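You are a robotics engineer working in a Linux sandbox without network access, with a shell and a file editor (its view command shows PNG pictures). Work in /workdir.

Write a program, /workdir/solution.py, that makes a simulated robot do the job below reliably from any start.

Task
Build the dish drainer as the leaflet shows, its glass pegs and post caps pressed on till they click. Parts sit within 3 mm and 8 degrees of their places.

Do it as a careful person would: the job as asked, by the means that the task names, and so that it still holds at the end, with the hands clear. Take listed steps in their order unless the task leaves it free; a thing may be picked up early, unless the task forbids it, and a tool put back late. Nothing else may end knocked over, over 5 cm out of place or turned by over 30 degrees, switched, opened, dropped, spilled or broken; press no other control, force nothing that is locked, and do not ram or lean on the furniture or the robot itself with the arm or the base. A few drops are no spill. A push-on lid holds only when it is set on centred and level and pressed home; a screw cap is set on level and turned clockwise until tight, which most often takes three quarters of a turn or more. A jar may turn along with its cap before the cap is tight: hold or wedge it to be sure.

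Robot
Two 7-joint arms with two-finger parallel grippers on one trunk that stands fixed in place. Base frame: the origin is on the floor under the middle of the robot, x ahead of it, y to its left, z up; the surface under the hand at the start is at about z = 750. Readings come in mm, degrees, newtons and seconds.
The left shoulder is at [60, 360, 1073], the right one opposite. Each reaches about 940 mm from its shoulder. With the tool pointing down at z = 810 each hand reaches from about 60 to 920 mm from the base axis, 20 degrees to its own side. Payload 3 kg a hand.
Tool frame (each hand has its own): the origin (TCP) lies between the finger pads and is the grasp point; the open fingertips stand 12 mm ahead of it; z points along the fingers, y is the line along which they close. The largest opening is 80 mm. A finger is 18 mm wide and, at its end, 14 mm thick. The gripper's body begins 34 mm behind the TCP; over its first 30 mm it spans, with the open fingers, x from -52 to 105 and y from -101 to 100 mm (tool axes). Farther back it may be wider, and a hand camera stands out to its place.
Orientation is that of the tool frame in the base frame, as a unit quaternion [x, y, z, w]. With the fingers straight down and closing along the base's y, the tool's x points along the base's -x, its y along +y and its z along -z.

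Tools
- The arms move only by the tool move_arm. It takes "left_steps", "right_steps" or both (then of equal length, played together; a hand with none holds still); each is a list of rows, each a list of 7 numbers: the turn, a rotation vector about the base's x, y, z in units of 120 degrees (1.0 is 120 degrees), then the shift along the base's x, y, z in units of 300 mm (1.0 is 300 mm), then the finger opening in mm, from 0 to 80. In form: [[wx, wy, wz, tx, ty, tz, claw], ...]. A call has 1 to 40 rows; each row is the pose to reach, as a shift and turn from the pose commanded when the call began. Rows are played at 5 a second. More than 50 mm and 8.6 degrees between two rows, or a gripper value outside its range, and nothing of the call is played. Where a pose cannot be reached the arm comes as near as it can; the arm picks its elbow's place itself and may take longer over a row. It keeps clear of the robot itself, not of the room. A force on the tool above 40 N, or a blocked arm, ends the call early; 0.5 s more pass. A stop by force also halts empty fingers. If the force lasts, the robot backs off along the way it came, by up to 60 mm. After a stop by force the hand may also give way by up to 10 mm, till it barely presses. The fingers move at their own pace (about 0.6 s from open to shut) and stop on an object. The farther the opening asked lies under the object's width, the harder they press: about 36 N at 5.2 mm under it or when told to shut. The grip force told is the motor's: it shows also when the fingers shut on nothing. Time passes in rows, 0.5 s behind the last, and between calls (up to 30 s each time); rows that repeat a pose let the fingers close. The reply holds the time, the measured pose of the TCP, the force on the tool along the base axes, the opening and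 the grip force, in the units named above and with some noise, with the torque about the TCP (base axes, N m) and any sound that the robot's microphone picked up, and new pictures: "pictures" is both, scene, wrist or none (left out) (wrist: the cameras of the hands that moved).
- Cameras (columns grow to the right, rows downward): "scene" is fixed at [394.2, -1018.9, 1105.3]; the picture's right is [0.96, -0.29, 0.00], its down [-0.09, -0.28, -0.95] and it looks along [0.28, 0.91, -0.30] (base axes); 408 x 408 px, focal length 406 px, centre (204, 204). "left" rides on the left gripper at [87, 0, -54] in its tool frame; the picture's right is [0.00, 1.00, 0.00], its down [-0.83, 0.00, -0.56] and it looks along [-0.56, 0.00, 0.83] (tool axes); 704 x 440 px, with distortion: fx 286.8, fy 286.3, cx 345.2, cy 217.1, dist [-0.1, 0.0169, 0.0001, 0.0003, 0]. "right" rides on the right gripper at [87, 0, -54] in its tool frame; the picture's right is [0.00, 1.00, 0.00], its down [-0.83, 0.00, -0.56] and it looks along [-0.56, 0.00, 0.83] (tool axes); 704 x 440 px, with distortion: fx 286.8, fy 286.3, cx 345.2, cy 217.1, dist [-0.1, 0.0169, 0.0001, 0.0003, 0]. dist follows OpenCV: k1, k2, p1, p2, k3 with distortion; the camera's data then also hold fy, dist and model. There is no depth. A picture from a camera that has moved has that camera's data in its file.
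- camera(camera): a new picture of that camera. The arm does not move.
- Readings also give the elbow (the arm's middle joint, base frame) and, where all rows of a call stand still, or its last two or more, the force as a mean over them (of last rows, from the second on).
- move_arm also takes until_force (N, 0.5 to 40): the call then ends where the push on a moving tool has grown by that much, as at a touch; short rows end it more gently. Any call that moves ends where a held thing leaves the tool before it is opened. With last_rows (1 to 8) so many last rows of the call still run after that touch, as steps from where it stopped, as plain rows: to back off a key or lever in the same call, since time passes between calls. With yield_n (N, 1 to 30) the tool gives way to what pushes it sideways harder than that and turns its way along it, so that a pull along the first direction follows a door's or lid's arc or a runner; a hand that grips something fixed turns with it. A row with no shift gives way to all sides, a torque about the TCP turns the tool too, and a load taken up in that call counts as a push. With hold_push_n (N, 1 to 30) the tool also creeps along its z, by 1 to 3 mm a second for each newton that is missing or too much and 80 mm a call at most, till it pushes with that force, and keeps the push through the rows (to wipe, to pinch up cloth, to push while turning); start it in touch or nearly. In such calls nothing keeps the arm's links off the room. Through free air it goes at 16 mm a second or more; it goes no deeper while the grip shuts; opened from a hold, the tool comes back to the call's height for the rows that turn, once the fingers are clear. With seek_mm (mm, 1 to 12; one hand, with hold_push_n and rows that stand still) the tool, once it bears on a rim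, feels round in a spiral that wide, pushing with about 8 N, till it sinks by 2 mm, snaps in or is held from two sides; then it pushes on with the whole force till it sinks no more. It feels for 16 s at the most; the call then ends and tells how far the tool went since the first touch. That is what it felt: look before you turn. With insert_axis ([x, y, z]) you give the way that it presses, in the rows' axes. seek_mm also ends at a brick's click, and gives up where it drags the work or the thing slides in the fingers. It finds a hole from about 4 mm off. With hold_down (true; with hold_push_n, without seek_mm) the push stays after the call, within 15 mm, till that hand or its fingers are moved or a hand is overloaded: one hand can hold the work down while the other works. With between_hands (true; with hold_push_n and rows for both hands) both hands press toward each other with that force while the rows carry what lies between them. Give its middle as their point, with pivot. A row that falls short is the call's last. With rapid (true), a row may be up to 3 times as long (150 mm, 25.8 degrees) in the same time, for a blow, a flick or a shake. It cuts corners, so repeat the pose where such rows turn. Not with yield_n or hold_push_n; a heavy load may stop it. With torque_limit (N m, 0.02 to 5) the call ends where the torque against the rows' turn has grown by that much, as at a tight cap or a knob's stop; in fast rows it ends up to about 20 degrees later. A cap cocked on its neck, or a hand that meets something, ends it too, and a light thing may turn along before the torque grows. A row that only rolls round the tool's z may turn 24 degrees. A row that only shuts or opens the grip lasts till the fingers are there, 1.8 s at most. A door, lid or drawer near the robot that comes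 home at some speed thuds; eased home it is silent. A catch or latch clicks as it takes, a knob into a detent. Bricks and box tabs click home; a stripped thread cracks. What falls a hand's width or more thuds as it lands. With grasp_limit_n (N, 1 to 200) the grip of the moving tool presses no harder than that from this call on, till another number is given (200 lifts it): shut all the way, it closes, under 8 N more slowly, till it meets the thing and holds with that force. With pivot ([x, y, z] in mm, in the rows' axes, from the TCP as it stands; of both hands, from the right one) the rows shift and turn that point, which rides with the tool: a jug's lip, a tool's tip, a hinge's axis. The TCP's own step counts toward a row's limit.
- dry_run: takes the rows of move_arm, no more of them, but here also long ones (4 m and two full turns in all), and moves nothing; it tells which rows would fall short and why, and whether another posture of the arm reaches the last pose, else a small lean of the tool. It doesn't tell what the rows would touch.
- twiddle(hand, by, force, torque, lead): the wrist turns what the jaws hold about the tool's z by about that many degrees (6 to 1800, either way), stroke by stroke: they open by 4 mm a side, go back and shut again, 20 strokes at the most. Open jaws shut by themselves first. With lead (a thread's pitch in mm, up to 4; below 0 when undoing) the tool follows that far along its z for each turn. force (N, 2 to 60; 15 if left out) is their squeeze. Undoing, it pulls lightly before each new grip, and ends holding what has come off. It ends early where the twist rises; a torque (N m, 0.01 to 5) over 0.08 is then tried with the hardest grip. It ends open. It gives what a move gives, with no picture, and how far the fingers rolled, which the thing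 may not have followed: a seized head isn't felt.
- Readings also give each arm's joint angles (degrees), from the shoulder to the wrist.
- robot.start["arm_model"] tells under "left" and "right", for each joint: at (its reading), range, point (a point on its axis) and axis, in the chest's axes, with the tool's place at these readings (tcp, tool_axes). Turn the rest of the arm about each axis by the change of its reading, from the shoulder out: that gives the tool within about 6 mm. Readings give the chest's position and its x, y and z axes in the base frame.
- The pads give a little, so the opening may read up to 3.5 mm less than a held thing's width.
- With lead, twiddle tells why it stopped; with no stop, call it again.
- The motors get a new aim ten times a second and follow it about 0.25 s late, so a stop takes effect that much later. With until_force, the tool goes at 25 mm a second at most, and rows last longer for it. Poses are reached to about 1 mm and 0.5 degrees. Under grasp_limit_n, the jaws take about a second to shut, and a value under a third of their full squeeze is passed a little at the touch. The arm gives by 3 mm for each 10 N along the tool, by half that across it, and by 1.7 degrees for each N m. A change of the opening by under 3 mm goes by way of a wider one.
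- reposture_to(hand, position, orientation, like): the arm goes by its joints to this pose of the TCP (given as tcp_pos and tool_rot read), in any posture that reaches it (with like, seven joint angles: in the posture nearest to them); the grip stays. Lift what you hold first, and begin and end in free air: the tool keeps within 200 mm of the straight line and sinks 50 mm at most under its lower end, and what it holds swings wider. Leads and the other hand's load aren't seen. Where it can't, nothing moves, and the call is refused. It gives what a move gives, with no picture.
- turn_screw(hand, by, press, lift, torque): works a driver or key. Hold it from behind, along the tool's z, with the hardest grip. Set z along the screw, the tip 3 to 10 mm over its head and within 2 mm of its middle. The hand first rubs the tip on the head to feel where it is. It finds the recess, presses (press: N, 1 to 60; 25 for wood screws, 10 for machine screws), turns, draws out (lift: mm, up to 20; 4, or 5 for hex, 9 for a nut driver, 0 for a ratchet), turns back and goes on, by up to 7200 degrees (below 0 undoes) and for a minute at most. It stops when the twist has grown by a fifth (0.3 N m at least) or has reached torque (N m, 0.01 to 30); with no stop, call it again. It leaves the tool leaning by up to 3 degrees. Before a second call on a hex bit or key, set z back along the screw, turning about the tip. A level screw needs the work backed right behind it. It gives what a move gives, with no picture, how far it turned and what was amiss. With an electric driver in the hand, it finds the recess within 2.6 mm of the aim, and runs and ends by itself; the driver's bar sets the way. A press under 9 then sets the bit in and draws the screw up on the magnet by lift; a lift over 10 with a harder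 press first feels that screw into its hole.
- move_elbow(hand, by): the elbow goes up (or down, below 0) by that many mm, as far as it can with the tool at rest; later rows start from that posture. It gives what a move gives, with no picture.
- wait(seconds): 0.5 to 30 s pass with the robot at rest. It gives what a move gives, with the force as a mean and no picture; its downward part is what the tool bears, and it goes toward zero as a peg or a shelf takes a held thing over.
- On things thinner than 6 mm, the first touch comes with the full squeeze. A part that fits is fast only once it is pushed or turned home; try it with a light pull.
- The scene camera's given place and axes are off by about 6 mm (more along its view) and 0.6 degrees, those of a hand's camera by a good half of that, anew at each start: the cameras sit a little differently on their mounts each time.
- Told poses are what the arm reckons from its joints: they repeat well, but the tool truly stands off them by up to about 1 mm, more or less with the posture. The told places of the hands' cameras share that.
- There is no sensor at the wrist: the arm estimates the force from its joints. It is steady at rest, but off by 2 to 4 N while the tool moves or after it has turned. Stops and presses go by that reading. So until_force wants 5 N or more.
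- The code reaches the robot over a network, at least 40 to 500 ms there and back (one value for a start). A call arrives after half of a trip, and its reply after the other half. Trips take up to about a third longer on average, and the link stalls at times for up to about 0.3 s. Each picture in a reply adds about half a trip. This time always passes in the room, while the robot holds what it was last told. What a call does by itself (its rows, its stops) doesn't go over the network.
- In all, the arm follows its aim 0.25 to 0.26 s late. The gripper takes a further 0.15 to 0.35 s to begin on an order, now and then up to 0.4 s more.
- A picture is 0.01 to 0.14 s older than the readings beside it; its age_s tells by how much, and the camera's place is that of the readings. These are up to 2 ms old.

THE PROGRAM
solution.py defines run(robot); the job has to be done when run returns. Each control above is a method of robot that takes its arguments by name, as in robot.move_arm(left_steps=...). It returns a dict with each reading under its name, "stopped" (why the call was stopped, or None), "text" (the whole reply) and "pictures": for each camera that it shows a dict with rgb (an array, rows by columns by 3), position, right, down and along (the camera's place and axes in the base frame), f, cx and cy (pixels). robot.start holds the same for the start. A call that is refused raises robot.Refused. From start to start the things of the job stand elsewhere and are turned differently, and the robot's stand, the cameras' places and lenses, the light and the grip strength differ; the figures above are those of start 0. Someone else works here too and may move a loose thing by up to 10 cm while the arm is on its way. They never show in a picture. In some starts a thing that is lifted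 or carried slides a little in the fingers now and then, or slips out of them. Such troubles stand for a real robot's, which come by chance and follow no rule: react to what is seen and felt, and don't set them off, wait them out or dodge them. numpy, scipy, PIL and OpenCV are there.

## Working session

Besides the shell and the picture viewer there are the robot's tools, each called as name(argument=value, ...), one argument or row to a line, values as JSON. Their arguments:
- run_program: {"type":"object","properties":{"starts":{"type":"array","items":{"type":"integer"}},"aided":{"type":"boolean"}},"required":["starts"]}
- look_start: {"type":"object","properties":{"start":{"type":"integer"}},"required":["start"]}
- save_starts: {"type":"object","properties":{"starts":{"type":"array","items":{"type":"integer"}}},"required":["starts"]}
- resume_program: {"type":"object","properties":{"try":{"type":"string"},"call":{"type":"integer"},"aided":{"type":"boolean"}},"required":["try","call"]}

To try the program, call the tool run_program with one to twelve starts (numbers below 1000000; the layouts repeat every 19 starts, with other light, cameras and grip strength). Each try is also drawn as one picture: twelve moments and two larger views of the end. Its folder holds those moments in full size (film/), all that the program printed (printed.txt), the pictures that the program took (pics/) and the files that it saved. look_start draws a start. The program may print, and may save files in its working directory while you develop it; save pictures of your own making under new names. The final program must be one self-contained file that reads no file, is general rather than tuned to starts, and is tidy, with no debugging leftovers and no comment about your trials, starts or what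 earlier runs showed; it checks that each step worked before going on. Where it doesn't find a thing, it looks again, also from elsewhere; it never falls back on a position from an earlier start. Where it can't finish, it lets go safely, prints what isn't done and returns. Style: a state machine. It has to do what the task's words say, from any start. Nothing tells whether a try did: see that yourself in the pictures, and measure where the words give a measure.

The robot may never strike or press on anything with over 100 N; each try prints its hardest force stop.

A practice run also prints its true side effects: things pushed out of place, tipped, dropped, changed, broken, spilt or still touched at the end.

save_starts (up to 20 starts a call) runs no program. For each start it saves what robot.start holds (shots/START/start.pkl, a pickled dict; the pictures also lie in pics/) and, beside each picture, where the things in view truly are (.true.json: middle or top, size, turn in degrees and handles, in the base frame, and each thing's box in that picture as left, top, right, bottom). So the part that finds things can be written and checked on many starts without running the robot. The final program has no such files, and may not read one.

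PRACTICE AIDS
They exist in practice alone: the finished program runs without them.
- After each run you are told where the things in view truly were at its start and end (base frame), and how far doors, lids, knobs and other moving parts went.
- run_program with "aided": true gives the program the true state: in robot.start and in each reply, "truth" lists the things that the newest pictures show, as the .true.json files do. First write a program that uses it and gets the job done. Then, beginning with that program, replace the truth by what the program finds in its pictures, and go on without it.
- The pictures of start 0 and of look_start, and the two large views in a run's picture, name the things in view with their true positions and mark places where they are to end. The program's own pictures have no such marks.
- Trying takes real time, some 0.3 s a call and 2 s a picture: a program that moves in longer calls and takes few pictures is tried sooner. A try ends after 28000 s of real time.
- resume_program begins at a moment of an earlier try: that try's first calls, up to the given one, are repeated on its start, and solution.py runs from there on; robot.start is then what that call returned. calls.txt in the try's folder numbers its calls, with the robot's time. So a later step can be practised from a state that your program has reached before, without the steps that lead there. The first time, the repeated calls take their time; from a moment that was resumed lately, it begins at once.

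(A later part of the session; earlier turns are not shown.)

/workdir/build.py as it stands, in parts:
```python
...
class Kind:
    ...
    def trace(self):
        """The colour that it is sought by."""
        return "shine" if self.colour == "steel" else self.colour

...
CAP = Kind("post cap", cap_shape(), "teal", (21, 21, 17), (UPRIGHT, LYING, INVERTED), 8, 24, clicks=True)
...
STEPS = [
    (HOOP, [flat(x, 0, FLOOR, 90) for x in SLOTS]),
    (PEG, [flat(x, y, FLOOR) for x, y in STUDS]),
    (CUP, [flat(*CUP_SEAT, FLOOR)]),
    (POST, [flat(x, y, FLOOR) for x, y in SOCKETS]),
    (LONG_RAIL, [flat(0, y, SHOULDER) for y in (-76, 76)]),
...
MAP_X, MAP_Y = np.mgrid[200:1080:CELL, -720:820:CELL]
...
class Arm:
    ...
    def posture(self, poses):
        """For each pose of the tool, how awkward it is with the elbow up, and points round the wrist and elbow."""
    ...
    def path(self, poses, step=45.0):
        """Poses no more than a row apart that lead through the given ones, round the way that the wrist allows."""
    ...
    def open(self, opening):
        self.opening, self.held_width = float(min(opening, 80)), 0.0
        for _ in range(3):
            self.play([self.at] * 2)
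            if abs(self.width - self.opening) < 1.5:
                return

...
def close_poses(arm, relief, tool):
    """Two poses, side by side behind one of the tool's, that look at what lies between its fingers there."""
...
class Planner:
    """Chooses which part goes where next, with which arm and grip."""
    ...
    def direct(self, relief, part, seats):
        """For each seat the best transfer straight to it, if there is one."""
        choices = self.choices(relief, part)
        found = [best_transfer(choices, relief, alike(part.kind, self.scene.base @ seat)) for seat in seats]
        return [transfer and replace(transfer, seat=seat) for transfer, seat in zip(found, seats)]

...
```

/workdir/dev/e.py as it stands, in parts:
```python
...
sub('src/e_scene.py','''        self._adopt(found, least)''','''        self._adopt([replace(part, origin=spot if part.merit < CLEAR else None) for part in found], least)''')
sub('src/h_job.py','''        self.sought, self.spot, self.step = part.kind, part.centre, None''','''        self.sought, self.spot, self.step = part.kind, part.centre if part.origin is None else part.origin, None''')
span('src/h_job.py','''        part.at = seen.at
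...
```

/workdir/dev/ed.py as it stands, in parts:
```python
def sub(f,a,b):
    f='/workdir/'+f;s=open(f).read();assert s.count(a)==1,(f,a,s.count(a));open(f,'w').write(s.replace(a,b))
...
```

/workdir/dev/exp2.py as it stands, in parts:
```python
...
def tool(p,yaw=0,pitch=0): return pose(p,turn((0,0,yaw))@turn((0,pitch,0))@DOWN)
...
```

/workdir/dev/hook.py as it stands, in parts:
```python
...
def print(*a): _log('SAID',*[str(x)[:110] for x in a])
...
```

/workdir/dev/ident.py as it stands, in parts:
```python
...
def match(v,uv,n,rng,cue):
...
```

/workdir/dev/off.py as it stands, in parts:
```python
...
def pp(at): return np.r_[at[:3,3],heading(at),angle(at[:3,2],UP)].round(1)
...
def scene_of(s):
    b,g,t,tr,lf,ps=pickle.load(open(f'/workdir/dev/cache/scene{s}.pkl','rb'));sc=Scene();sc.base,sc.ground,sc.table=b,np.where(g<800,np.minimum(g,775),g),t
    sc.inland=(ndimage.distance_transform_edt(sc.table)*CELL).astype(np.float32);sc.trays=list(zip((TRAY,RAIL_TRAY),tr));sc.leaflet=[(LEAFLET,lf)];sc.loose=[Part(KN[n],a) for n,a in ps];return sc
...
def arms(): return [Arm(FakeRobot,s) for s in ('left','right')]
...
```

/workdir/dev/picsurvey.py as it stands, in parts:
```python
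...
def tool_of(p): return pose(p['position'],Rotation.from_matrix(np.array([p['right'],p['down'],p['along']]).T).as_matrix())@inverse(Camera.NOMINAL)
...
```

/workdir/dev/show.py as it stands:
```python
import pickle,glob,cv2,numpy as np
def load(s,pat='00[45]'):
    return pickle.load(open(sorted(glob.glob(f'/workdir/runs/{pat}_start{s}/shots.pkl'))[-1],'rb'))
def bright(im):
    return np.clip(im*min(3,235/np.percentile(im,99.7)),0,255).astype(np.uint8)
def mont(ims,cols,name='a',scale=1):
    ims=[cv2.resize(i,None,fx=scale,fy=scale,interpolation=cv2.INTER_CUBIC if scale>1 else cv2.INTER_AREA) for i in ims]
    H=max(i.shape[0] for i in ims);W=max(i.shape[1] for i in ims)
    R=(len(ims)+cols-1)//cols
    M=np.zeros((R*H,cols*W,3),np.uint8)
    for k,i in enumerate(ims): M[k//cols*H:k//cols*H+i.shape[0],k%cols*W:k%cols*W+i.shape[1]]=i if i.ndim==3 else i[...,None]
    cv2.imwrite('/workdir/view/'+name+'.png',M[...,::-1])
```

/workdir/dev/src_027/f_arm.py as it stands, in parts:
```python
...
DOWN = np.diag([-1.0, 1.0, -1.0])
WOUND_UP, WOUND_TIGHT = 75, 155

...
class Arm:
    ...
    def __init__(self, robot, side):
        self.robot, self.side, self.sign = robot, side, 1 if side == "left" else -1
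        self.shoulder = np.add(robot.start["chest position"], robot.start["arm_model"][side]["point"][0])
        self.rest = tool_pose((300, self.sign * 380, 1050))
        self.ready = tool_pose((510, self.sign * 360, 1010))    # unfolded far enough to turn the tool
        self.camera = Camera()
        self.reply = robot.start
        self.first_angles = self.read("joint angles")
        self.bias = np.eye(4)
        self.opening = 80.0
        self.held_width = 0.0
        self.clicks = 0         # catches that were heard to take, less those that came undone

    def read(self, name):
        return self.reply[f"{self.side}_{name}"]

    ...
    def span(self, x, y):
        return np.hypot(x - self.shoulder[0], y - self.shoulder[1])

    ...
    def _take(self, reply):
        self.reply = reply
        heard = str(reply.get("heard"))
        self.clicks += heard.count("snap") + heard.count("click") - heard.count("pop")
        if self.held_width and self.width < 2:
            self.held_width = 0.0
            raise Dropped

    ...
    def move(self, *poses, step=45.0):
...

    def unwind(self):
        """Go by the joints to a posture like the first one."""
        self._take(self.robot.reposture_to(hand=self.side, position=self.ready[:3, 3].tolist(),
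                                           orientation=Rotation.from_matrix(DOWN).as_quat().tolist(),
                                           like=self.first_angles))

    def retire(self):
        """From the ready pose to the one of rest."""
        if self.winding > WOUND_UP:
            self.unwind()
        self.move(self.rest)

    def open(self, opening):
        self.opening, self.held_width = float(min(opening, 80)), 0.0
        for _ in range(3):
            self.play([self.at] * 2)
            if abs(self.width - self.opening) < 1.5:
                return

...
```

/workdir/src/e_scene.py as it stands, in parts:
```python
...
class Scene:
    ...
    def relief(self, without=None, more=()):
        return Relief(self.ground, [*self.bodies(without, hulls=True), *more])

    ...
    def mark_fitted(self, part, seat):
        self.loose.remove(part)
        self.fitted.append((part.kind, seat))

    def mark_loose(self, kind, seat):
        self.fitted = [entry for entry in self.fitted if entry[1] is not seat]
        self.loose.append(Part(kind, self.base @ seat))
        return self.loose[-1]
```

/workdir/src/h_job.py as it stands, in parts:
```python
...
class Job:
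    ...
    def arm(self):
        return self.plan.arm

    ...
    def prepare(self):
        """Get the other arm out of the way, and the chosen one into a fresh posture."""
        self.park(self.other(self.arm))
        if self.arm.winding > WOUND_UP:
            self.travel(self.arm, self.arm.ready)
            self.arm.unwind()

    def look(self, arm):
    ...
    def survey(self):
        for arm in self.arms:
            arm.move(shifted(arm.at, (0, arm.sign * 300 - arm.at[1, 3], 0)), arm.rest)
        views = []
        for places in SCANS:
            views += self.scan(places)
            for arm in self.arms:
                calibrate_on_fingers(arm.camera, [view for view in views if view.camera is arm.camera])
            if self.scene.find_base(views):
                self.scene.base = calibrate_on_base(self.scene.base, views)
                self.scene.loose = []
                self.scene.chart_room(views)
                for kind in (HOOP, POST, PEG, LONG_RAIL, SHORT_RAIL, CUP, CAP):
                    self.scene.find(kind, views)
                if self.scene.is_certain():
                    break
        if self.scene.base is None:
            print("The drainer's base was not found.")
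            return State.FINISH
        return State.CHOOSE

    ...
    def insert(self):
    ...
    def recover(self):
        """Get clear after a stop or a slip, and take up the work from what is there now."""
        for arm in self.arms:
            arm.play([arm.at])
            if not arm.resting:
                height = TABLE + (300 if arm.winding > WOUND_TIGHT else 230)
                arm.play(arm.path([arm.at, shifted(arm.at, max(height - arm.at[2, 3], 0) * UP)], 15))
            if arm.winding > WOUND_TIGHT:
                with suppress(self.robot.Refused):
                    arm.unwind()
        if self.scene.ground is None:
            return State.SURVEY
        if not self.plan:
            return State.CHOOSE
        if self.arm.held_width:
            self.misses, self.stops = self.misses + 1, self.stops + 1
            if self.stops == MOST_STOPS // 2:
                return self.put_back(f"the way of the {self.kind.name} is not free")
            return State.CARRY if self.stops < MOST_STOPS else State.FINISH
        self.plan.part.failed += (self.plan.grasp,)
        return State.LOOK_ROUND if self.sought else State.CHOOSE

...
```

```bash
cd /workdir/dev && export OMP_NUM_THREADS=1; cat > t247.py <<'E'
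from picsurvey import *
from routes2 import setarm
sc=scene_of(0);sc.loose=[];sc.fitted=[(k,s) for k,ss in STEPS for s in ss]
print('leaflet',pp(sc.leaflet[0][1]),'wall',MAP_Y[sc.table].max(),'front',MAP_X[sc.table].min(),'base',pp(sc.base))
A=arms();P=Planner(sc,A)
for seat in dict(STEPS)[CAP]:
    cap=sc.mark_loose(CAP,seat);t=P.direct(sc.relief(cap),cap,[seat])[0];tool=t.goal@t.grip;print(t.arm.side,tool[:3,3].round(),tool[:3,0].round(2),tool[:3,2].round(2))
    if t.arm.side=='left' and tool[0,3]>700:
        for at in close_poses(t.arm,sc.relief(),tool):print(at[:3,3].round(),t.arm.posture(at[None])[1][0].round().tolist())
    sc.mark_fitted(cap,seat)
for n in('783','791','832','835'):
    t=tool_of(json.load(open(f'../runs/027_start247/pics/{n}_left.json')));print(n,t[:3,3].round(),t[:3,0].round(2),t[:3,2].round(2))
print(A[0].posture(t[None])[1][0].round().tolist())
ims=[cv2.imread(f'../runs/027_start247/film/{n}.png') for n in('10_1362s','11_1540s')]+[cv2.imread('../runs/027_start247/pics/791_left.png')]
cv2.imwrite('/tmp/a.png',np.hstack([cv2.resize(i,None,fx=380/i.shape[0],fy=380/i.shape[0]) for i in ims]))
E
python t247.py; sed -n 726,745p ../runs/027_start247/calls.txt | tr '\n' ';'; sed -n 764,782p ../runs/027_start247/calls.txt | tr '\n' ';'; grep -l "was blocked" ../runs/*/printed.txt ../runs/*/log.txt; grep -h "press_cap l" ../runs/026_start228/trace.txt | cut -c1-130 | tail -12
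```

```text
leaflet [907.3 -74.7 750.    1.5  60. ] wall 542.5 front 452.5 base [668.2 -48.5 750.  179.4   0. ]
left [ 535. -123.  887.] [ 0.97  0.25 -0.  ] [ 0. -0. -1.]
left [537.  29. 887.] [ 0.97  0.25 -0.  ] [ 0. -0. -1.]
left [801.  26. 887.] [-0.83  0.49 -0.26] [ 0.22 -0.13 -0.97]
[755. -11. 964.] [[571.0, -64.0, 1143.0], [571.0, -64.0, 1085.0], [606.0, 2.0, 1142.0], [606.0, 2.0, 1084.0], [634.0, 56.0, 1141.0], [634.0, 56.0, 1083.0], [663.0, 113.0, 1140.0], [663.0, 113.0, 1082.0], [709.0, 17.0, 1164.0], [356.0, 335.0, 1253.0], [503.0, 211.0, 1197.0]]
[811.  84. 964.] [[642.0, 8.0, 1149.0], [642.0, 8.0, 1091.0], [665.0, 80.0, 1145.0], [665.0, 80.0, 1087.0], [684.0, 136.0, 1142.0], [684.0, 136.0, 1084.0], [704.0, 198.0, 1138.0], [704.0, 198.0, 1080.0], [765.0, 111.0, 1164.0], [367.0, 381.0, 1238.0], [531.0, 275.0, 1190.0]]
right [ 799. -126.  887.] [-0.94 -0.24 -0.26] [ 0.25  0.06 -0.97]
783 [521.  84. 966.] [ 0.97  0.25 -0.01] [-0.01 -0.   -1.  ]
791 [753. -10. 962.] [-0.83  0.5  -0.26] [ 0.22 -0.13 -0.97]
832 [562. -18. 966.] [ 0.87  0.5  -0.  ] [-0. -0. -1.]
835 [754.  -9. 963.] [-0.83  0.5  -0.25] [ 0.22 -0.13 -0.97]
[[571.0, -64.0, 1143.0], [571.0, -64.0, 1085.0], [606.0, 3.0, 1142.0], [606.0, 3.0, 1084.0], [633.0, 56.0, 1142.0], [633.0, 56.0, 1084.0], [663.0, 114.0, 1141.0], [663.0, 114.0, 1083.0], [709.0, 17.0, 1164.0], [355.0, 336.0, 1253.0], [503.0, 211.0, 1197.0]]
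726 1395.0 s move_arm;727 1396.5 s move_arm;728 1397.6 s move_arm;729 1399.7 s move_arm;730 1401.6 s move_arm;731 1406.6 s move_arm;732 1407.8 s move_elbow;733 1408.9 s move_arm;734 1410.4 s move_arm;735 1412.0 s move_arm;736 1413.0 s move_elbow;737 1414.1 s move_arm;738 1416.4 s move_arm;739 1418.4 s move_arm;740 1422.3 s move_arm;741 1423.3 s move_elbow;742 1425.3 s move_arm;743 1426.3 s move_arm;744 1427.2 s move_arm;745 1431.1 s move_arm;764 1475.4 s move_elbow;765 1477.4 s move_arm;766 1478.3 s move_arm;767 1479.2 s move_arm;768 1485.7 s move_arm;769 1486.8 s move_arm;770 1487.9 s move_arm;771 1489.4 s move_arm;772 1490.4 s move_elbow;773 1491.5 s move_arm;774 1497.1 s move_arm;775 1498.8 s move_elbow;776 1499.9 s move_arm;777 1501.4 s move_arm;778 1503.0 s move_arm;779 1504.1 s move_arm;780 1506.6 s move_arm;781 1509.0 s move_arm;782 1511.8 s move_arm;../runs/006_start4/printed.txt
../runs/027_start247/printed.txt
../runs/012_start4/log.txt
../runs/018_start136/log.txt
1266.20 press_cap l 2 [538.2 28.7 908.2] err [0.2 -0.2 0.1] [-0.4 0.2 -0.4] F [-1.0 0.8 2.7] w 0.00 q (32 36 12 90 -26 89 -24)  
1268.20 press_cap l 9 [538.2 29.1 891.6] err [0.5 0.1 10.3] [-0.2 0.2 0.0] F [-0.2 -0.3 -2.0] w 0.00 q (32 37 12 90 -26 88 -23) {'
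1270.20 press_cap l 6 [538.2 29.1 941.6] err [-1.0 0.2 -0.1] [0.2 -0.1 -0.0] F [1.5 -2.2 -2.1] w 0.00 q (32 34 13 90 -26 92 -24)  
1275.50 press_cap l 21 [746.5 81.5 950.1] err [0.6 0.4 0.5] [0.3 0.1 -0.1] F [-0.3 3.3 -7.8] w 0.00 q (8 32 14 101 -62 20 -109)  
1276.60 press_cap l 2 [747.2 82.0 950.6] err [-0.2 0.1 -0.2] [-0.2 0.0 0.2] F [0.7 2.9 -7.7] w 0.00 q (8 32 14 102 -62 20 -108) {'
1278.30 press_cap l 3 [746.8 81.6 950.3] err [0.0 0.0 0.0] [0.0 0.0 0.0] F [1.0 3.0 -7.6] w 0.00 q (8 32 14 102 -62 20 -108)  
1279.90 press_cap l 4 [801.8 26.0 922.1] err [0.1 0.3 -0.2] [-0.1 -0.0 -0.0] F [1.0 1.5 -8.2] w 0.00 q (12 47 15 82 -59 26 -113)  
1281.10 press_cap l 2 [801.8 26.0 909.1] err [-0.2 0.0 0.1] [-0.1 -0.0 -0.0] F [2.0 1.5 -5.6] w 0.00 q (13 48 14 81 -60 25 -112)  
1283.10 press_cap l 9 [801.8 26.0 892.1] err [0.3 0.1 10.0] [-0.1 -0.0 -0.0] F [0.0 0.0 1.4] w 0.00 q (13 49 14 81 -60 24 -111) {'
1285.10 press_cap l 6 [801.8 26.0 942.1] err [-0.3 -0.5 -0.5] [0.2 0.3 -0.0] F [-0.4 0.5 -1.2] w 0.00 q (12 45 16 82 -57 28 -116) 
1292.70 press_cap l 28 [510.0 360.0 1010.0] err [0.8 -0.4 0.4] [0.3 0.0 -0.0] F [-3.8 -3.1 6.9] w 0.00 q (-11 -12 11 142 3 50 -2) 
1294.40 press_cap l 5 [300.0 380.0 1050.0] err [-0.5 0.3 -0.3] [-0.1 -0.2 -0.2] F [-1.0 -1.5 7.6] w 0.00 q (-10 -62 5 170 4 72 -9)
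```

View /tmp/a.png

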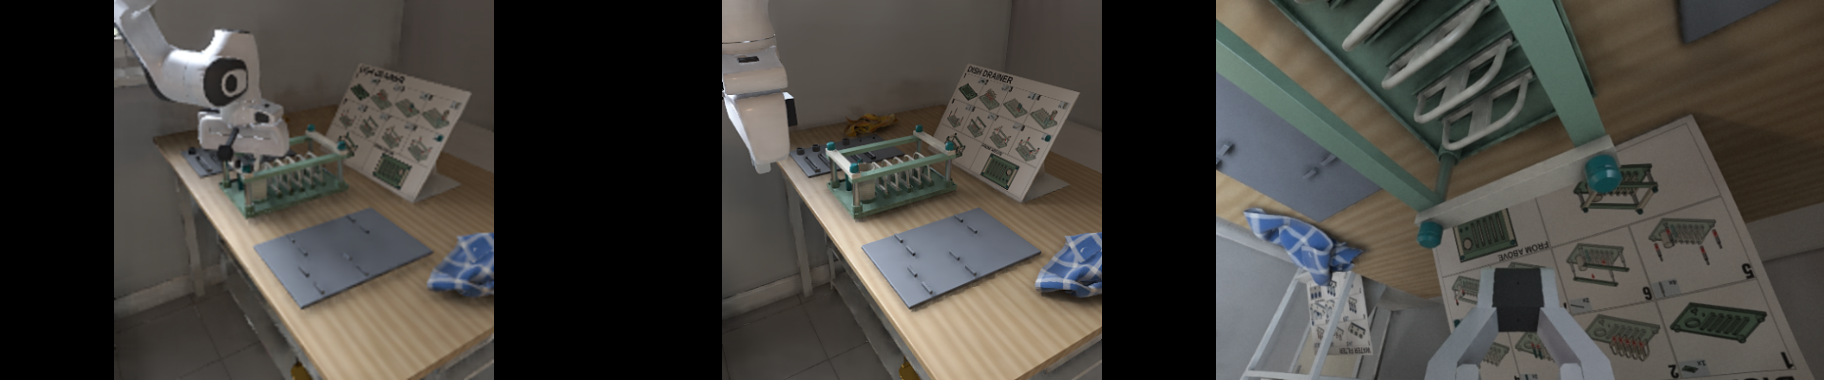

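```bash
cd /workdir/dev && cat > restq.py <<'E'
import glob,re,collections,numpy as np
H={'l':collections.Counter(),'r':collections.Counter()};ex=[]
for f in sorted(glob.glob('../runs/02[3456]_*/trace.txt')):
    prev={}
    for line in open(f):
        m=re.match(r'(\S+) (\w+) ([lr]) (\d+) \[(\S+) (\S+) (\S+)\].* q \(([^)]*)\)',line)
        if not m:continue
        q=[int(x) for x in m[8].split()];p=[float(m[k]) for k in(5,6,7)]
        if p[0]==300 and p[2]==1050 and int(m[4])>2:
            H[m[3]][int(np.floor(q[0]/5)*5)]+=1
            if m[3]=='l' and abs(q[0])>24:ex.append((f[8:20],m[2],prev.get('l'),q))
        prev[m[3]]=q
for h in H:print(h,sorted(H[h].items()))
for e in sorted(ex,key=lambda e:e[3][0])[::max(len(ex)//12,1)]:print(*e)
E
python restq.py; python - <<'E'
import sys;sys.path.insert(0,'.')
from off import *
print([(s,int(MAP_Y[scene_of(s).table].max())) for s in range(19)])
import pickle
print([np.round(pickle.load(open(f,'rb'))['left_joint angles'])[:3].astype(int).tolist() for f in sorted(glob.glob('../shots/*/start.pkl'))])
E
grep -c reposture ../runs/027_*/calls.txt | sed 's/.*start//' | tr '\n' ' '; grep -B1 reposture ../runs/027_*/calls.txt | sed 's/.*calls.txt//' | head -9 | tr '\n' ' '; grep "was blocked" ../runs/018_start136/log.txt ../runs/012_start4/log.txt | cut -c1-220 | head -4
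```

```text
l [(-40, 4), (-30, 1), (-25, 6), (-20, 7), (-15, 12), (-10, 46), (-5, 114), (0, 70), (5, 58), (10, 59), (15, 22), (20, 3)]
r [(-25, 2), (-20, 1), (-15, 1), (-10, 7), (-5, 64), (0, 96), (5, 71), (10, 52), (15, 22), (20, 4)]
023_start164 survey None [-39, -69, 30, 168, 29, 81, -32]
023_start170 survey None [-37, -69, 29, 168, 28, 80, -31]
025_start220 survey None [-37, -69, 29, 168, 28, 80, -31]
024_start201 survey None [-36, -68, 28, 168, 26, 79, -30]
024_start208 search [-38, -15, 38, 142, 12, 52, -9] [-26, -65, 20, 169, 19, 75, -22]
023_start164 survey [-72, -34, 69, 140, 37, 60, -28] [-25, -65, 19, 169, 18, 75, -21]
[(0, 542), (1, 645), (2, 592), (3, 592), (4, 595), (5, 692), (6, 642), (7, 690), (8, 742), (9, 692), (10, 540), (11, 742), (12, 742), (13, 592), (14, 592), (15, 592), (16, 642), (17, 592), (18, 740)]
[[13, 1, 6], [1, -17, 1], [8, -8, 6], [-56, -23, -2], [-5, -25, 1], [5, 4, 4], [6, 7, 1], [1, -8, 4], [-2, -5, -2], [3, -16, 4], [-14, -24, 2], [8, -9, 6], [5, -11, 6], [11, -13, 7], [4, -15, 6], [-4, -7, -2], [3, -2, 1], [3, -38, 1], [-5, -39, 4]]
240/calls.txt:0 241/calls.txt:0 242/calls.txt:0 243/calls.txt:0 244/calls.txt:0 245/calls.txt:0 246/calls.txt:0 247/calls.txt:0 248/calls.txt:0 249/calls.txt:0 250/calls.txt:0 251/calls.txt:0 ../runs/018_start136/log.txt:   ! left 1005.20 None stopped in row 5 (left hand): the arm was blocked (forearm on something outside); the commanded pose is now the measured one (762.60 270.60 826.80) 31.90
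../runs/018_start136/log.txt:SAID Setback: stopped in row 5 (left hand): the arm was blocked (forearm on something outside); the commanded pose 
../runs/012_start4/log.txt:   ! left 440.30 None stopped in row 13 (left hand): the arm was blocked; the commanded pose is now the measured one (482.70 209.90 973.30) 12.60
```

```bash
cd /workdir/dev && python - <<'E'
from ed import *
sub('src/f_arm.py','WOUND_UP, WOUND_TIGHT = 75, 155','''UNWOUND = [0, -12, 0, 142, 0, 50, 0]            # joint angles near the ready pose, with the elbow on top
TWISTED, WOUND_UP, WOUND_TIGHT = 22, 75, 155''')
sub('src/f_arm.py','''        self.first_angles = self.read("joint angles")
''','')
span('src/f_arm.py','    def unwind(self):','    def open(self','''    def unwind(self):
        """Go by the joints to the ready pose, if that can be done."""
        with suppress(self.robot.Refused):
            self._take(self.robot.reposture_to(hand=self.side, position=self.ready[:3, 3].tolist(),
                                               orientation=Rotation.from_matrix(DOWN).as_quat().tolist(), like=UNWOUND))

    def retire(self):
        """From the ready pose to the one of rest. A twisted arm would swing its elbow out as it folds."""
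        if self.winding > TWISTED:
            self.unwind()
        self.move(self.rest)

''')
sub('src/h_job.py','''                with suppress(self.robot.Refused):
                    arm.unwind()
''','''                arm.unwind()
''')
sub('src/h_job.py','''arm.sign * 300 - arm.at[1, 3], 0)), arm.rest)
''','''arm.sign * 300 - arm.at[1, 3], 0)), arm.ready)
            arm.retire()
''')
E
cd ..; grep -n "unwind\|first_angles\|locate_drainer" dev/hook.py | cut -c1-200; ./mk.sh final && python dev/lint.py; awk 'length>120' solution.py; ./mk.sh; cp -r src dev/src_028
```

```text
unused []
undefined {'trouble'}
```

run_program(
  starts=[240,247,232,252,253,254,255,256,257,258],
)

```text
start 240: the program ran to its end; ended at 1342 s after 687 calls; force stops 0; side effects: none; picture: runs/028_start240/film.png
truly, at the start (base frame, mm): drainer base middle [630.0, 147.0, 766.0], turned -90.0 degrees; plate hoop middle [487.0, 413.0, 795.0], turned -6.0 degrees; plate hoop middle [532.0, 408.0, 795.0], turned -6.0 degrees; plate hoop middle [577.0, 403.0, 795.0], turned -6.0 degrees; plate hoop middle [621.0, 398.0, 795.0], turned -6.0 degrees; plate hoop middle [666.0, 393.0, 795.0], turned -6.0 degrees; cutlery cup middle [600.0, 629.0, 776.0], turned -18.0 degrees; corner post middle [497.0, 519.0, 817.0], turned 84.0 degrees; corner post middle [549.0, 513.0, 817.0], turned 84.0 degrees; corner post middle [600.0, 507.0, 817.0], turned 84.0 degrees; corner post middle [652.0, 501.0, 817.0], turned 84.0 degrees; long rail middle [605.0, -61.0, 772.0], turned 0.0 degrees; short rail middle [479.0, -245.0, 764.0], turned 28.0 degrees; long rail middle [628.0, -113.0, 772.0], turned -4.0 degrees; short rail middle [599.0, -308.0, 761.0],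 turned -159.0 degrees; glass peg middle [704.0, 496.0, 798.0], turned 84.0 degrees
truly, at the end (base frame, mm): drainer base middle [630.0, 147.0, 766.0], turned -90.0 degrees; plate hoop middle [629.0, 241.0, 797.0], turned -90.0 degrees; plate hoop middle [631.0, 208.0, 797.0], turned -90.0 degrees; plate hoop middle [631.0, 175.0, 797.0], turned -90.0 degrees; plate hoop middle [631.0, 142.0, 797.0], turned -90.0 degrees; plate hoop middle [630.0, 109.0, 797.0], turned -90.0 degrees; cutlery cup middle [656.0, 59.0, 804.0], turned 78.0 degrees; corner post middle [554.0, 15.0, 819.0], turned 135.0 degrees; corner post middle [554.0, 279.0, 819.0], turned 59.0 degrees; corner post middle [706.0, 279.0, 819.0], turned 60.0 degrees; corner post middle [706.0, 15.0, 819.0], turned 135.0 degrees; long rail middle [554.0, 147.0, 851.0], turned -90.0 degrees; short rail middle [631.0, 280.0, 863.0], turned -90.0 degrees; long rail middle [706.0, 147.0, 851.0], turned 90.0 degrees; short rail middle [630.0, 15.0, 863.0], turned 90.0 degrees; glass peg middle [590.0, 41.0, 800.0], turned 136.0 degrees
rss 465 cpu 159 pics 150 fitted 20 setbacks 0

start 247: the program ran to its end; ended at 1441 s after 730 calls; force stops 0; side effects: none; picture: runs/028_start247/film.png
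truly, at the start (base frame, mm): drainer base middle [669.0, -49.0, 766.0], turned 179.0 degrees; plate hoop middle [527.0, 197.0, 795.0], turned 0.0 degrees; plate hoop middle [572.0, 197.0, 795.0], turned 0.0 degrees; plate hoop middle [617.0, 197.0, 795.0], turned 0.0 degrees; plate hoop middle [662.0, 197.0, 795.0], turned 0.0 degrees; plate hoop middle [707.0, 197.0, 795.0], turned 0.0 degrees; cutlery cup middle [797.0, 248.0, 802.0], turned -2.0 degrees; corner post middle [525.0, 303.0, 817.0], turned 90.0 degrees; corner post middle [577.0, 303.0, 817.0], turned 90.0 degrees; corner post middle [629.0, 303.0, 817.0], turned 90.0 degrees; corner post middle [681.0, 303.0, 817.0], turned 90.0 degrees; long rail middle [654.0, -223.0, 761.0], turned 164.0 degrees; short rail middle [585.0, -381.0, 772.0], turned -91.0 degrees; long rail middle [646.0, -323.0, 772.0], turned -1.0 degrees; short rail middle [569.0, -520.0, 756.0], turned 122.0 degrees; glass peg middle [733.0, 303.0, 798.0], turned 90.0 degrees
truly, at the end (base frame, mm): drainer base middle [669.0, -49.0, 766.0], turned 179.0 degrees; plate hoop middle [631.0, -48.0, 797.0], turned -1.0 degrees; plate hoop middle [697.0, -48.0, 797.0], turned -1.0 degrees; plate hoop middle [763.0, -49.0, 797.0], turned 0.0 degrees; plate hoop middle [664.0, -48.0, 797.0], turned 0.0 degrees; plate hoop middle [730.0, -49.0, 797.0], turned -1.0 degrees; cutlery cup middle [580.0, -73.0, 804.0], turned -178.0 degrees; corner post middle [800.0, -125.0, 819.0], turned 14.0 degrees; corner post middle [537.0, -123.0, 819.0], turned 180.0 degrees; corner post middle [537.0, 29.0, 819.0], turned 44.0 degrees; corner post middle [802.0, 26.0, 819.0], turned 180.0 degrees; long rail middle [670.0, 28.0, 851.0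], turned 179.0 degrees; short rail middle [537.0, -47.0, 863.0], turned 0.0 degrees; long rail middle [668.0, -125.0, 851.0], turned -1.0 degrees; short rail middle [801.0, -50.0, 863.0], turned 179.0 degrees; glass peg middle [563.0, -8.0, 800.0], turned -30.0 degrees
rss 387 cpu 146 pics 162 fitted 20 setbacks 2

start 232: the program ran to its end; ended at 1395 s after 657 calls; force stops 0; side effects: none; picture: runs/028_start232/film.png
truly, at the start (base frame, mm): drainer base middle [561.0, -30.0, 766.0], turned 169.0 degrees; plate hoop middle [452.0, 215.0, 795.0], turned 1.0 degrees; plate hoop middle [497.0, 216.0, 795.0], turned 1.0 degrees; plate hoop middle [542.0, 217.0, 795.0], turned 1.0 degrees; plate hoop middle [587.0, 218.0, 795.0], turned 1.0 degrees; plate hoop middle [632.0, 219.0, 795.0], turned 1.0 degrees; cutlery cup middle [434.0, 450.0, 794.0], turned 174.0 degrees; corner post middle [447.0, 321.0, 817.0], turned 91.0 degrees; corner post middle [499.0, 322.0, 817.0], turned 91.0 degrees; corner post middle [551.0, 323.0, 817.0], turned 91.0 degrees; corner post middle [603.0, 324.0, 817.0], turned 91.0 degrees; long rail middle [541.0, -202.0, 772.0], turned -3.0 degrees; short rail middle [497.0, -473.0, 756.0], turned -133.0 degrees; long rail middle [538.0, -254.0, 772.0], turned -3.0 degrees; short rail middle [473.0, -363.0, 772.0], turned -93.0 degrees; glass peg middle [655.0, 326.0, 798.0], turned 91.0 degrees
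truly, at the end (base frame, mm): drainer base middle [561.0, -29.0, 766.0], turned 169.0 degrees; plate hoop middle [523.0, -23.0, 797.0], turned 169.0 degrees; plate hoop middle [653.0, -47.0, 797.0], turned -11.0 degrees; plate hoop middle [620.0, -41.0, 797.0], turned -11.0 degrees; plate hoop middle [556.0, -29.0, 797.0], turned -11.0 degrees; plate hoop middle [588.0, -36.0, 797.0], turned 169.0 degrees; cutlery cup middle [470.0, -38.0, 804.0], turned -77.0 degrees; corner post middle [676.0, -130.0, 819.0], turned -11.0 degrees; corner post middle [705.0, 19.0, 819.0], turned 34.0 degrees; corner post middle [445.0, 70.0, 819.0], turned 71.0 degrees; corner post middle [416.0, -79.0, 819.0], turned 34.0 degrees; long rail middle [576.0, 45.0, 851.0], turned -11.0 degrees; short rail middle [690.0, -56.0, 863.0], turned -11.0 degrees; long rail middle [546.0, -104.0, 851.0], turned 169.0 degrees; short rail middle [431.0, -4.0, 863.0], turned -11.0 degrees; glass peg middle [464.0, 30.0, 800.0], turned -104.0 degrees
rss 553 cpu 162 pics 145 fitted 20 setbacks 2

start 252: the program ran to its end; ended at 1059 s after 590 calls; force stops 0; side effects: none; picture: runs/028_start252/film.png
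truly, at the start (base frame, mm): drainer base middle [580.0, 97.0, 766.0], turned -90.0 degrees; plate hoop middle [446.0, 331.0, 795.0], turned 0.0 degrees; plate hoop middle [491.0, 331.0, 795.0], turned 0.0 degrees; plate hoop middle [536.0, 331.0, 795.0], turned 0.0 degrees; plate hoop middle [581.0, 331.0, 795.0], turned 0.0 degrees; plate hoop middle [626.0, 331.0, 795.0], turned 0.0 degrees; cutlery cup middle [518.0, 599.0, 794.0], turned -10.0 degrees; corner post middle [443.0, 437.0, 817.0], turned 90.0 degrees; corner post middle [495.0, 437.0, 817.0], turned 90.0 degrees; corner post middle [547.0, 437.0, 817.0], turned 90.0 degrees; corner post middle [599.0, 437.0, 817.0], turned 90.0 degrees; long rail middle [405.0, 23.0, 760.0], turned -84.0 degrees; short rail middle [488.0, -219.0, 772.0], turned -87.0 degrees; long rail middle [544.0, -158.0, 772.0], turned 3.0 degrees; short rail middle [439.0, -350.0, 756.0], turned 59.0 degrees; glass peg middle [651.0, 437.0, 798.0], turned 90.0 degrees
truly, at the end (base frame, mm): drainer base middle [580.0, 97.0, 766.0], turned -90.0 degrees; plate hoop middle [580.0, 92.0, 797.0], turned -90.0 degrees; plate hoop middle [580.0, 59.0, 797.0], turned -90.0 degrees; plate hoop middle [581.0, 125.0, 797.0], turned -90.0 degrees; plate hoop middle [580.0, 159.0, 797.0], turned -90.0 degrees; plate hoop middle [581.0, 191.0, 797.0], turned -90.0 degrees; cutlery cup middle [606.0, 9.0, 804.0], turned 106.0 degrees; corner post middle [504.0, -35.0, 819.0], turned 60.0 degrees; corner post middle [656.0, -35.0, 819.0], turned 60.0 degrees; corner post middle [504.0, 229.0, 819.0], turned 30.0 degrees; corner post middle [656.0, 229.0, 819.0], turned 30.0 degrees; long rail middle [503.0, 97.0, 851.0], turned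 -90.0 degrees; short rail middle [579.0, -35.0, 863.0], turned -90.0 degrees; long rail middle [655.0, 96.0, 851.0], turned -90.0 degrees; short rail middle [580.0, 229.0, 863.0], turned -90.0 degrees; glass peg middle [540.0, -9.0, 800.0], turned -76.0 degrees
rss 346 cpu 109 pics 132 fitted 20 setbacks 2

start 253: the program ran to its end; ended at 1404 s after 674 calls; force stops 0; side effects: none; picture: runs/028_start253/film.png
truly, at the start (base frame, mm): drainer base middle [707.0, 60.0, 766.0], turned -91.0 degrees; plate hoop middle [527.0, 297.0, 795.0], turned 0.0 degrees; plate hoop middle [572.0, 297.0, 795.0], turned 0.0 degrees; plate hoop middle [617.0, 297.0, 795.0], turned 0.0 degrees; plate hoop middle [662.0, 297.0, 795.0], turned 0.0 degrees; plate hoop middle [707.0, 297.0, 795.0], turned 0.0 degrees; cutlery cup middle [539.0, 107.0, 794.0], turned -85.0 degrees; corner post middle [525.0, 403.0, 817.0], turned 90.0 degrees; corner post middle [577.0, 403.0, 817.0], turned 90.0 degrees; corner post middle [629.0, 403.0, 817.0], turned 90.0 degrees; corner post middle [681.0, 403.0, 817.0], turned 90.0 degrees; long rail middle [655.0, -161.0, 772.0], turned 0.0 degrees; short rail middle [595.0, -271.0, 772.0], turned -90.0 degrees; long rail middle [655.0, -213.0, 772.0], turned 0.0 degrees; short rail middle [805.0, -311.0, 764.0], turned -62.0 degrees; glass peg middle [733.0, 403.0, 798.0], turned 90.0 degrees
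truly, at the end (base frame, mm): drainer base middle [707.0, 60.0, 766.0], turned -91.0 degrees; plate hoop middle [708.0, 155.0, 797.0], turned 89.0 degrees; plate hoop middle [707.0, 22.0, 797.0], turned 90.0 degrees; plate hoop middle [707.0, 56.0, 797.0], turned 89.0 degrees; plate hoop middle [709.0, 122.0, 797.0], turned -91.0 degrees; plate hoop middle [707.0, 88.0, 797.0], turned -91.0 degrees; cutlery cup middle [732.0, -28.0, 804.0], turned -139.0 degrees; corner post middle [630.0, -71.0, 819.0], turned 0.0 degrees; corner post middle [785.0, 191.0, 819.0], turned 29.0 degrees; corner post middle [632.0, 193.0, 819.0], turned 14.0 degrees; corner post middle [782.0, -73.0, 819.0], turned 164.0 degrees; long rail middle [631.0, 61.0, 851.0], turned 89.0 degrees; short rail middle [706.0, -72.0, 863.0], turned -91.0 degrees; long rail middle [783.0, 60.0, 851.0], turned -91.0 degrees; short rail middle [708.0, 192.0, 863.0], turned -91.0 degrees; glass peg middle [666.0, -12.0, 800.0], turned 0.0 degrees
rss 377 cpu 127 pics 142 fitted 20 setbacks 1

start 254: the program ran to its end; ended at 1320 s after 621 calls; force stops 0; side effects: none; picture: runs/028_start254/film.png
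truly, at the start (base frame, mm): drainer base middle [630.0, 97.0, 766.0], turned -90.0 degrees; plate hoop middle [488.0, 348.0, 795.0], turned -3.0 degrees; plate hoop middle [533.0, 346.0, 795.0], turned -3.0 degrees; plate hoop middle [577.0, 343.0, 795.0], turned -3.0 degrees; plate hoop middle [622.0, 341.0, 795.0], turned -3.0 degrees; plate hoop middle [667.0, 339.0, 795.0], turned -3.0 degrees; cutlery cup middle [782.0, 215.0, 794.0], turned -23.0 degrees; corner post middle [491.0, 454.0, 817.0], turned 87.0 degrees; corner post middle [543.0, 451.0, 817.0], turned 87.0 degrees; corner post middle [595.0, 449.0, 817.0], turned 87.0 degrees; corner post middle [647.0, 446.0, 817.0], turned 87.0 degrees; long rail middle [668.0, -98.0, 772.0], turned 180.0 degrees; short rail middle [557.0, -222.0, 772.0], turned -90.0 degrees; long rail middle [617.0, -163.0, 772.0], turned 0.0 degrees; short rail middle [534.0, -335.0, 756.0], turned 101.0 degrees; glass peg middle [699.0, 443.0, 798.0], turned 87.0 degrees
truly, at the end (base frame, mm): drainer base middle [630.0, 97.0, 766.0], turned -90.0 degrees; plate hoop middle [630.0, 159.0, 797.0], turned -90.0 degrees; plate hoop middle [630.0, 191.0, 797.0], turned -90.0 degrees; plate hoop middle [629.0, 126.0, 797.0], turned -90.0 degrees; plate hoop middle [630.0, 93.0, 797.0], turned -90.0 degrees; plate hoop middle [629.0, 60.0, 797.0], turned -90.0 degrees; cutlery cup middle [655.0, 9.0, 804.0], turned 180.0 degrees; corner post middle [553.0, -34.0, 819.0], turned 135.0 degrees; corner post middle [706.0, 230.0, 819.0], turned 135.0 degrees; corner post middle [554.0, 230.0, 819.0], turned 30.0 degrees; corner post middle [705.0, -35.0, 819.0], turned 135.0 degrees; long rail middle [554.0, 97.0, 851.0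], turned 90.0 degrees; short rail middle [630.0, 230.0, 863.0], turned -90.0 degrees; long rail middle [705.0, 97.0, 851.0], turned -90.0 degrees; short rail middle [629.0, -35.0, 863.0], turned 90.0 degrees; glass peg middle [589.0, 26.0, 800.0], turned 0.0 degrees
rss 377 cpu 138 pics 139 fitted 20 setbacks 1

start 255: the program ran to its end; ended at 1280 s after 635 calls; force stops 0; side effects: none; picture: runs/028_start255/film.png
truly, at the start (base frame, mm): drainer base middle [673.0, 157.0, 766.0], turned 10.0 degrees; plate hoop middle [527.0, 397.0, 795.0], turned 0.0 degrees; plate hoop middle [572.0, 397.0, 795.0], turned 0.0 degrees; plate hoop middle [617.0, 397.0, 795.0], turned 0.0 degrees; plate hoop middle [662.0, 397.0, 795.0], turned 0.0 degrees; plate hoop middle [707.0, 397.0, 795.0], turned 0.0 degrees; cutlery cup middle [843.0, 440.0, 797.0], turned -6.0 degrees; corner post middle [525.0, 503.0, 817.0], turned 90.0 degrees; corner post middle [577.0, 503.0, 817.0], turned 90.0 degrees; corner post middle [629.0, 503.0, 817.0], turned 90.0 degrees; corner post middle [681.0, 503.0, 817.0], turned 90.0 degrees; long rail middle [646.0, -67.0, 772.0], turned -1.0 degrees; short rail middle [692.0, -187.0, 769.0], turned 77.0 degrees; long rail middle [645.0, -119.0, 772.0], turned -1.0 degrees; short rail middle [526.0, -297.0, 765.0], turned 6.0 degrees; glass peg middle [733.0, 503.0, 798.0], turned 90.0 degrees
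truly, at the end (base frame, mm): drainer base middle [673.0, 157.0, 766.0], turned 10.0 degrees; plate hoop middle [581.0, 142.0, 797.0], turned -170.0 degrees; plate hoop middle [613.0, 147.0, 797.0], turned -170.0 degrees; plate hoop middle [646.0, 152.0, 797.0], turned -170.0 degrees; plate hoop middle [678.0, 158.0, 797.0], turned -170.0 degrees; plate hoop middle [711.0, 164.0, 797.0], turned -170.0 degrees; cutlery cup middle [756.0, 197.0, 804.0], turned 18.0 degrees; corner post middle [530.0, 209.0, 819.0], turned 160.0 degrees; corner post middle [790.0, 255.0, 819.0], turned 40.0 degrees; corner post middle [816.0, 105.0, 819.0], turned 175.0 degrees; corner post middle [556.0, 60.0, 819.0], turned 160.0 degrees; long rail middle [687.0, 83.0, 851.0], turned 10.0 degrees; short rail middle [802.0, 180.0, 863.0], turned 10.0 degrees; long rail middle [660.0, 232.0, 851.0], turned 10.0 degrees; short rail middle [543.0, 134.0, 863.0], turned 10.0 degrees; glass peg middle [751.0, 130.0, 800.0], turned -35.0 degrees
rss 404 cpu 144 pics 143 fitted 20 setbacks 3

start 256: the program ran to its end; ended at 1270 s after 624 calls; force stops 0; side effects: none; picture: runs/028_start256/film.png
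truly, at the start (base frame, mm): drainer base middle [577.0, 111.0, 766.0], turned 2.0 degrees; plate hoop middle [501.0, 334.0, 795.0], turned 5.0 degrees; plate hoop middle [546.0, 338.0, 795.0], turned 5.0 degrees; plate hoop middle [591.0, 342.0, 795.0], turned 5.0 degrees; plate hoop middle [636.0, 346.0, 795.0], turned 5.0 degrees; plate hoop middle [680.0, 351.0, 795.0], turned 5.0 degrees; cutlery cup middle [773.0, 399.0, 802.0], turned -126.0 degrees; corner post middle [489.0, 439.0, 817.0], turned 95.0 degrees; corner post middle [541.0, 444.0, 817.0], turned 95.0 degrees; corner post middle [593.0, 449.0, 817.0], turned 95.0 degrees; corner post middle [644.0, 454.0, 817.0], turned 95.0 degrees; long rail middle [591.0, -97.0, 772.0], turned 0.0 degrees; short rail middle [545.0, -221.0, 772.0], turned -90.0 degrees; long rail middle [624.0, -166.0, 772.0], turned 0.0 degrees; short rail middle [495.0, -348.0, 756.0], turned -74.0 degrees; glass peg middle [696.0, 459.0, 798.0], turned 95.0 degrees
truly, at the end (base frame, mm): drainer base middle [577.0, 110.0, 766.0], turned 2.0 degrees; plate hoop middle [483.0, 107.0, 797.0], turned -178.0 degrees; plate hoop middle [516.0, 108.0, 797.0], turned -178.0 degrees; plate hoop middle [615.0, 112.0, 797.0], turned -178.0 degrees; plate hoop middle [548.0, 109.0, 797.0], turned -178.0 degrees; plate hoop middle [582.0, 110.0, 797.0], turned -178.0 degrees; cutlery cup middle [664.0, 140.0, 804.0], turned -63.0 degrees; corner post middle [705.0, 191.0, 819.0], turned 32.0 degrees; corner post middle [448.0, 29.0, 819.0], turned 17.0 degrees; corner post middle [441.0, 181.0, 819.0], turned 17.0 degrees; corner post middle [711.0, 40.0, 819.0], turned 17.0 degrees; long rail middle [574.0, 186.0, 851.0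], turned -178.0 degrees; short rail middle [708.0, 115.0, 863.0], turned -178.0 degrees; long rail middle [579.0, 34.0, 851.0], turned 2.0 degrees; short rail middle [444.0, 104.0, 863.0], turned 2.0 degrees; glass peg middle [651.0, 73.0, 800.0], turned -103.0 degrees
rss 531 cpu 159 pics 137 fitted 20 setbacks 0

start 257: the program ran to its end; ended at 1544 s after 734 calls; force stops 0; side effects: none; picture: runs/028_start257/film.png
truly, at the start (base frame, mm): drainer base middle [643.0, -80.0, 766.0], turned 177.0 degrees; plate hoop middle [478.0, 209.0, 795.0], turned -2.0 degrees; plate hoop middle [523.0, 207.0, 795.0], turned -2.0 degrees; plate hoop middle [568.0, 205.0, 795.0], turned -2.0 degrees; plate hoop middle [613.0, 203.0, 795.0], turned -2.0 degrees; plate hoop middle [658.0, 201.0, 795.0], turned -2.0 degrees; cutlery cup middle [668.0, 73.0, 794.0], turned 15.0 degrees; corner post middle [480.0, 315.0, 817.0], turned 88.0 degrees; corner post middle [532.0, 313.0, 817.0], turned 88.0 degrees; corner post middle [584.0, 311.0, 817.0], turned 88.0 degrees; corner post middle [636.0, 308.0, 817.0], turned 88.0 degrees; long rail middle [561.0, -230.0, 761.0], turned -3.0 degrees; short rail middle [542.0, -370.0, 772.0], turned -93.0 degrees; long rail middle [605.0, -315.0, 772.0], turned -3.0 degrees; short rail middle [622.0, -415.0, 770.0], turned 89.0 degrees; glass peg middle [688.0, 306.0, 798.0], turned 88.0 degrees
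truly, at the end (base frame, mm): drainer base middle [643.0, -80.0, 766.0], turned 176.0 degrees; plate hoop middle [736.0, -86.0, 797.0], turned -3.0 degrees; plate hoop middle [703.0, -84.0, 797.0], turned -4.0 degrees; plate hoop middle [670.0, -81.0, 797.0], turned -4.0 degrees; plate hoop middle [638.0, -80.0, 797.0], turned -4.0 degrees; plate hoop middle [605.0, -78.0, 797.0], turned 177.0 degrees; cutlery cup middle [554.0, -101.0, 804.0], turned 118.0 degrees; corner post middle [506.0, -148.0, 819.0], turned 42.0 degrees; corner post middle [770.0, -164.0, 819.0], turned -4.0 degrees; corner post middle [516.0, 3.0, 819.0], turned 116.0 degrees; corner post middle [779.0, -13.0, 819.0], turned 180.0 degrees; long rail middle [638.0, -156.0, 851.0], turned -3.0 degrees; short rail middle [775.0, -88.0, 863.0], turned -4.0 degrees; long rail middle [648.0, -4.0, 851.0], turned -4.0 degrees; short rail middle [511.0, -72.0, 863.0], turned 176.0 degrees; glass peg middle [540.0, -34.0, 800.0], turned 118.0 degrees
rss 439 cpu 188 pics 180 fitted 19 setbacks 5

start 258: the program ran to its end; ended at 1283 s after 690 calls; force stops 0; side effects: none; picture: runs/028_start258/film.png
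truly, at the start (base frame, mm): drainer base middle [683.0, 147.0, 766.0], turned -89.0 degrees; plate hoop middle [535.0, 388.0, 795.0], turned 1.0 degrees; plate hoop middle [580.0, 388.0, 795.0], turned 1.0 degrees; plate hoop middle [625.0, 389.0, 795.0], turned 1.0 degrees; plate hoop middle [670.0, 390.0, 795.0], turned 1.0 degrees; plate hoop middle [715.0, 390.0, 795.0], turned 1.0 degrees; cutlery cup middle [868.0, 360.0, 794.0], turned 19.0 degrees; corner post middle [532.0, 494.0, 817.0], turned 91.0 degrees; corner post middle [584.0, 495.0, 817.0], turned 91.0 degrees; corner post middle [635.0, 495.0, 817.0], turned 91.0 degrees; corner post middle [687.0, 496.0, 817.0], turned 91.0 degrees; long rail middle [655.0, -61.0, 772.0], turned 0.0 degrees; short rail middle [559.0, -313.0, 756.0], turned -76.0 degrees; long rail middle [655.0, -113.0, 772.0], turned 0.0 degrees; short rail middle [561.0, -178.0, 772.0], turned 111.0 degrees; glass peg middle [739.0, 496.0, 798.0], turned 91.0 degrees
truly, at the end (base frame, mm): drainer base middle [683.0, 147.0, 766.0], turned -89.0 degrees; plate hoop middle [680.0, 241.0, 797.0], turned -89.0 degrees; plate hoop middle [681.0, 208.0, 797.0], turned -89.0 degrees; plate hoop middle [683.0, 175.0, 797.0], turned -88.0 degrees; plate hoop middle [683.0, 142.0, 797.0], turned -89.0 degrees; plate hoop middle [684.0, 109.0, 797.0], turned -89.0 degrees; cutlery cup middle [711.0, 60.0, 804.0], turned 160.0 degrees; corner post middle [762.0, 16.0, 819.0], turned 136.0 degrees; corner post middle [604.0, 277.0, 819.0], turned -148.0 degrees; corner post middle [610.0, 13.0, 819.0], turned 136.0 degrees; corner post middle [755.0, 280.0, 819.0], turned 62.0 degrees; long rail middle [607.0, 145.0, 851.0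], turned 91.0 degrees; short rail middle [686.0, 15.0, 863.0], turned -89.0 degrees; long rail middle [759.0, 148.0, 851.0], turned -88.0 degrees; short rail middle [679.0, 278.0, 863.0], turned -89.0 degrees; glass peg middle [644.0, 74.0, 800.0], turned -59.0 degrees
rss 389 cpu 137 pics 152 fitted 20 setbacks 2
```

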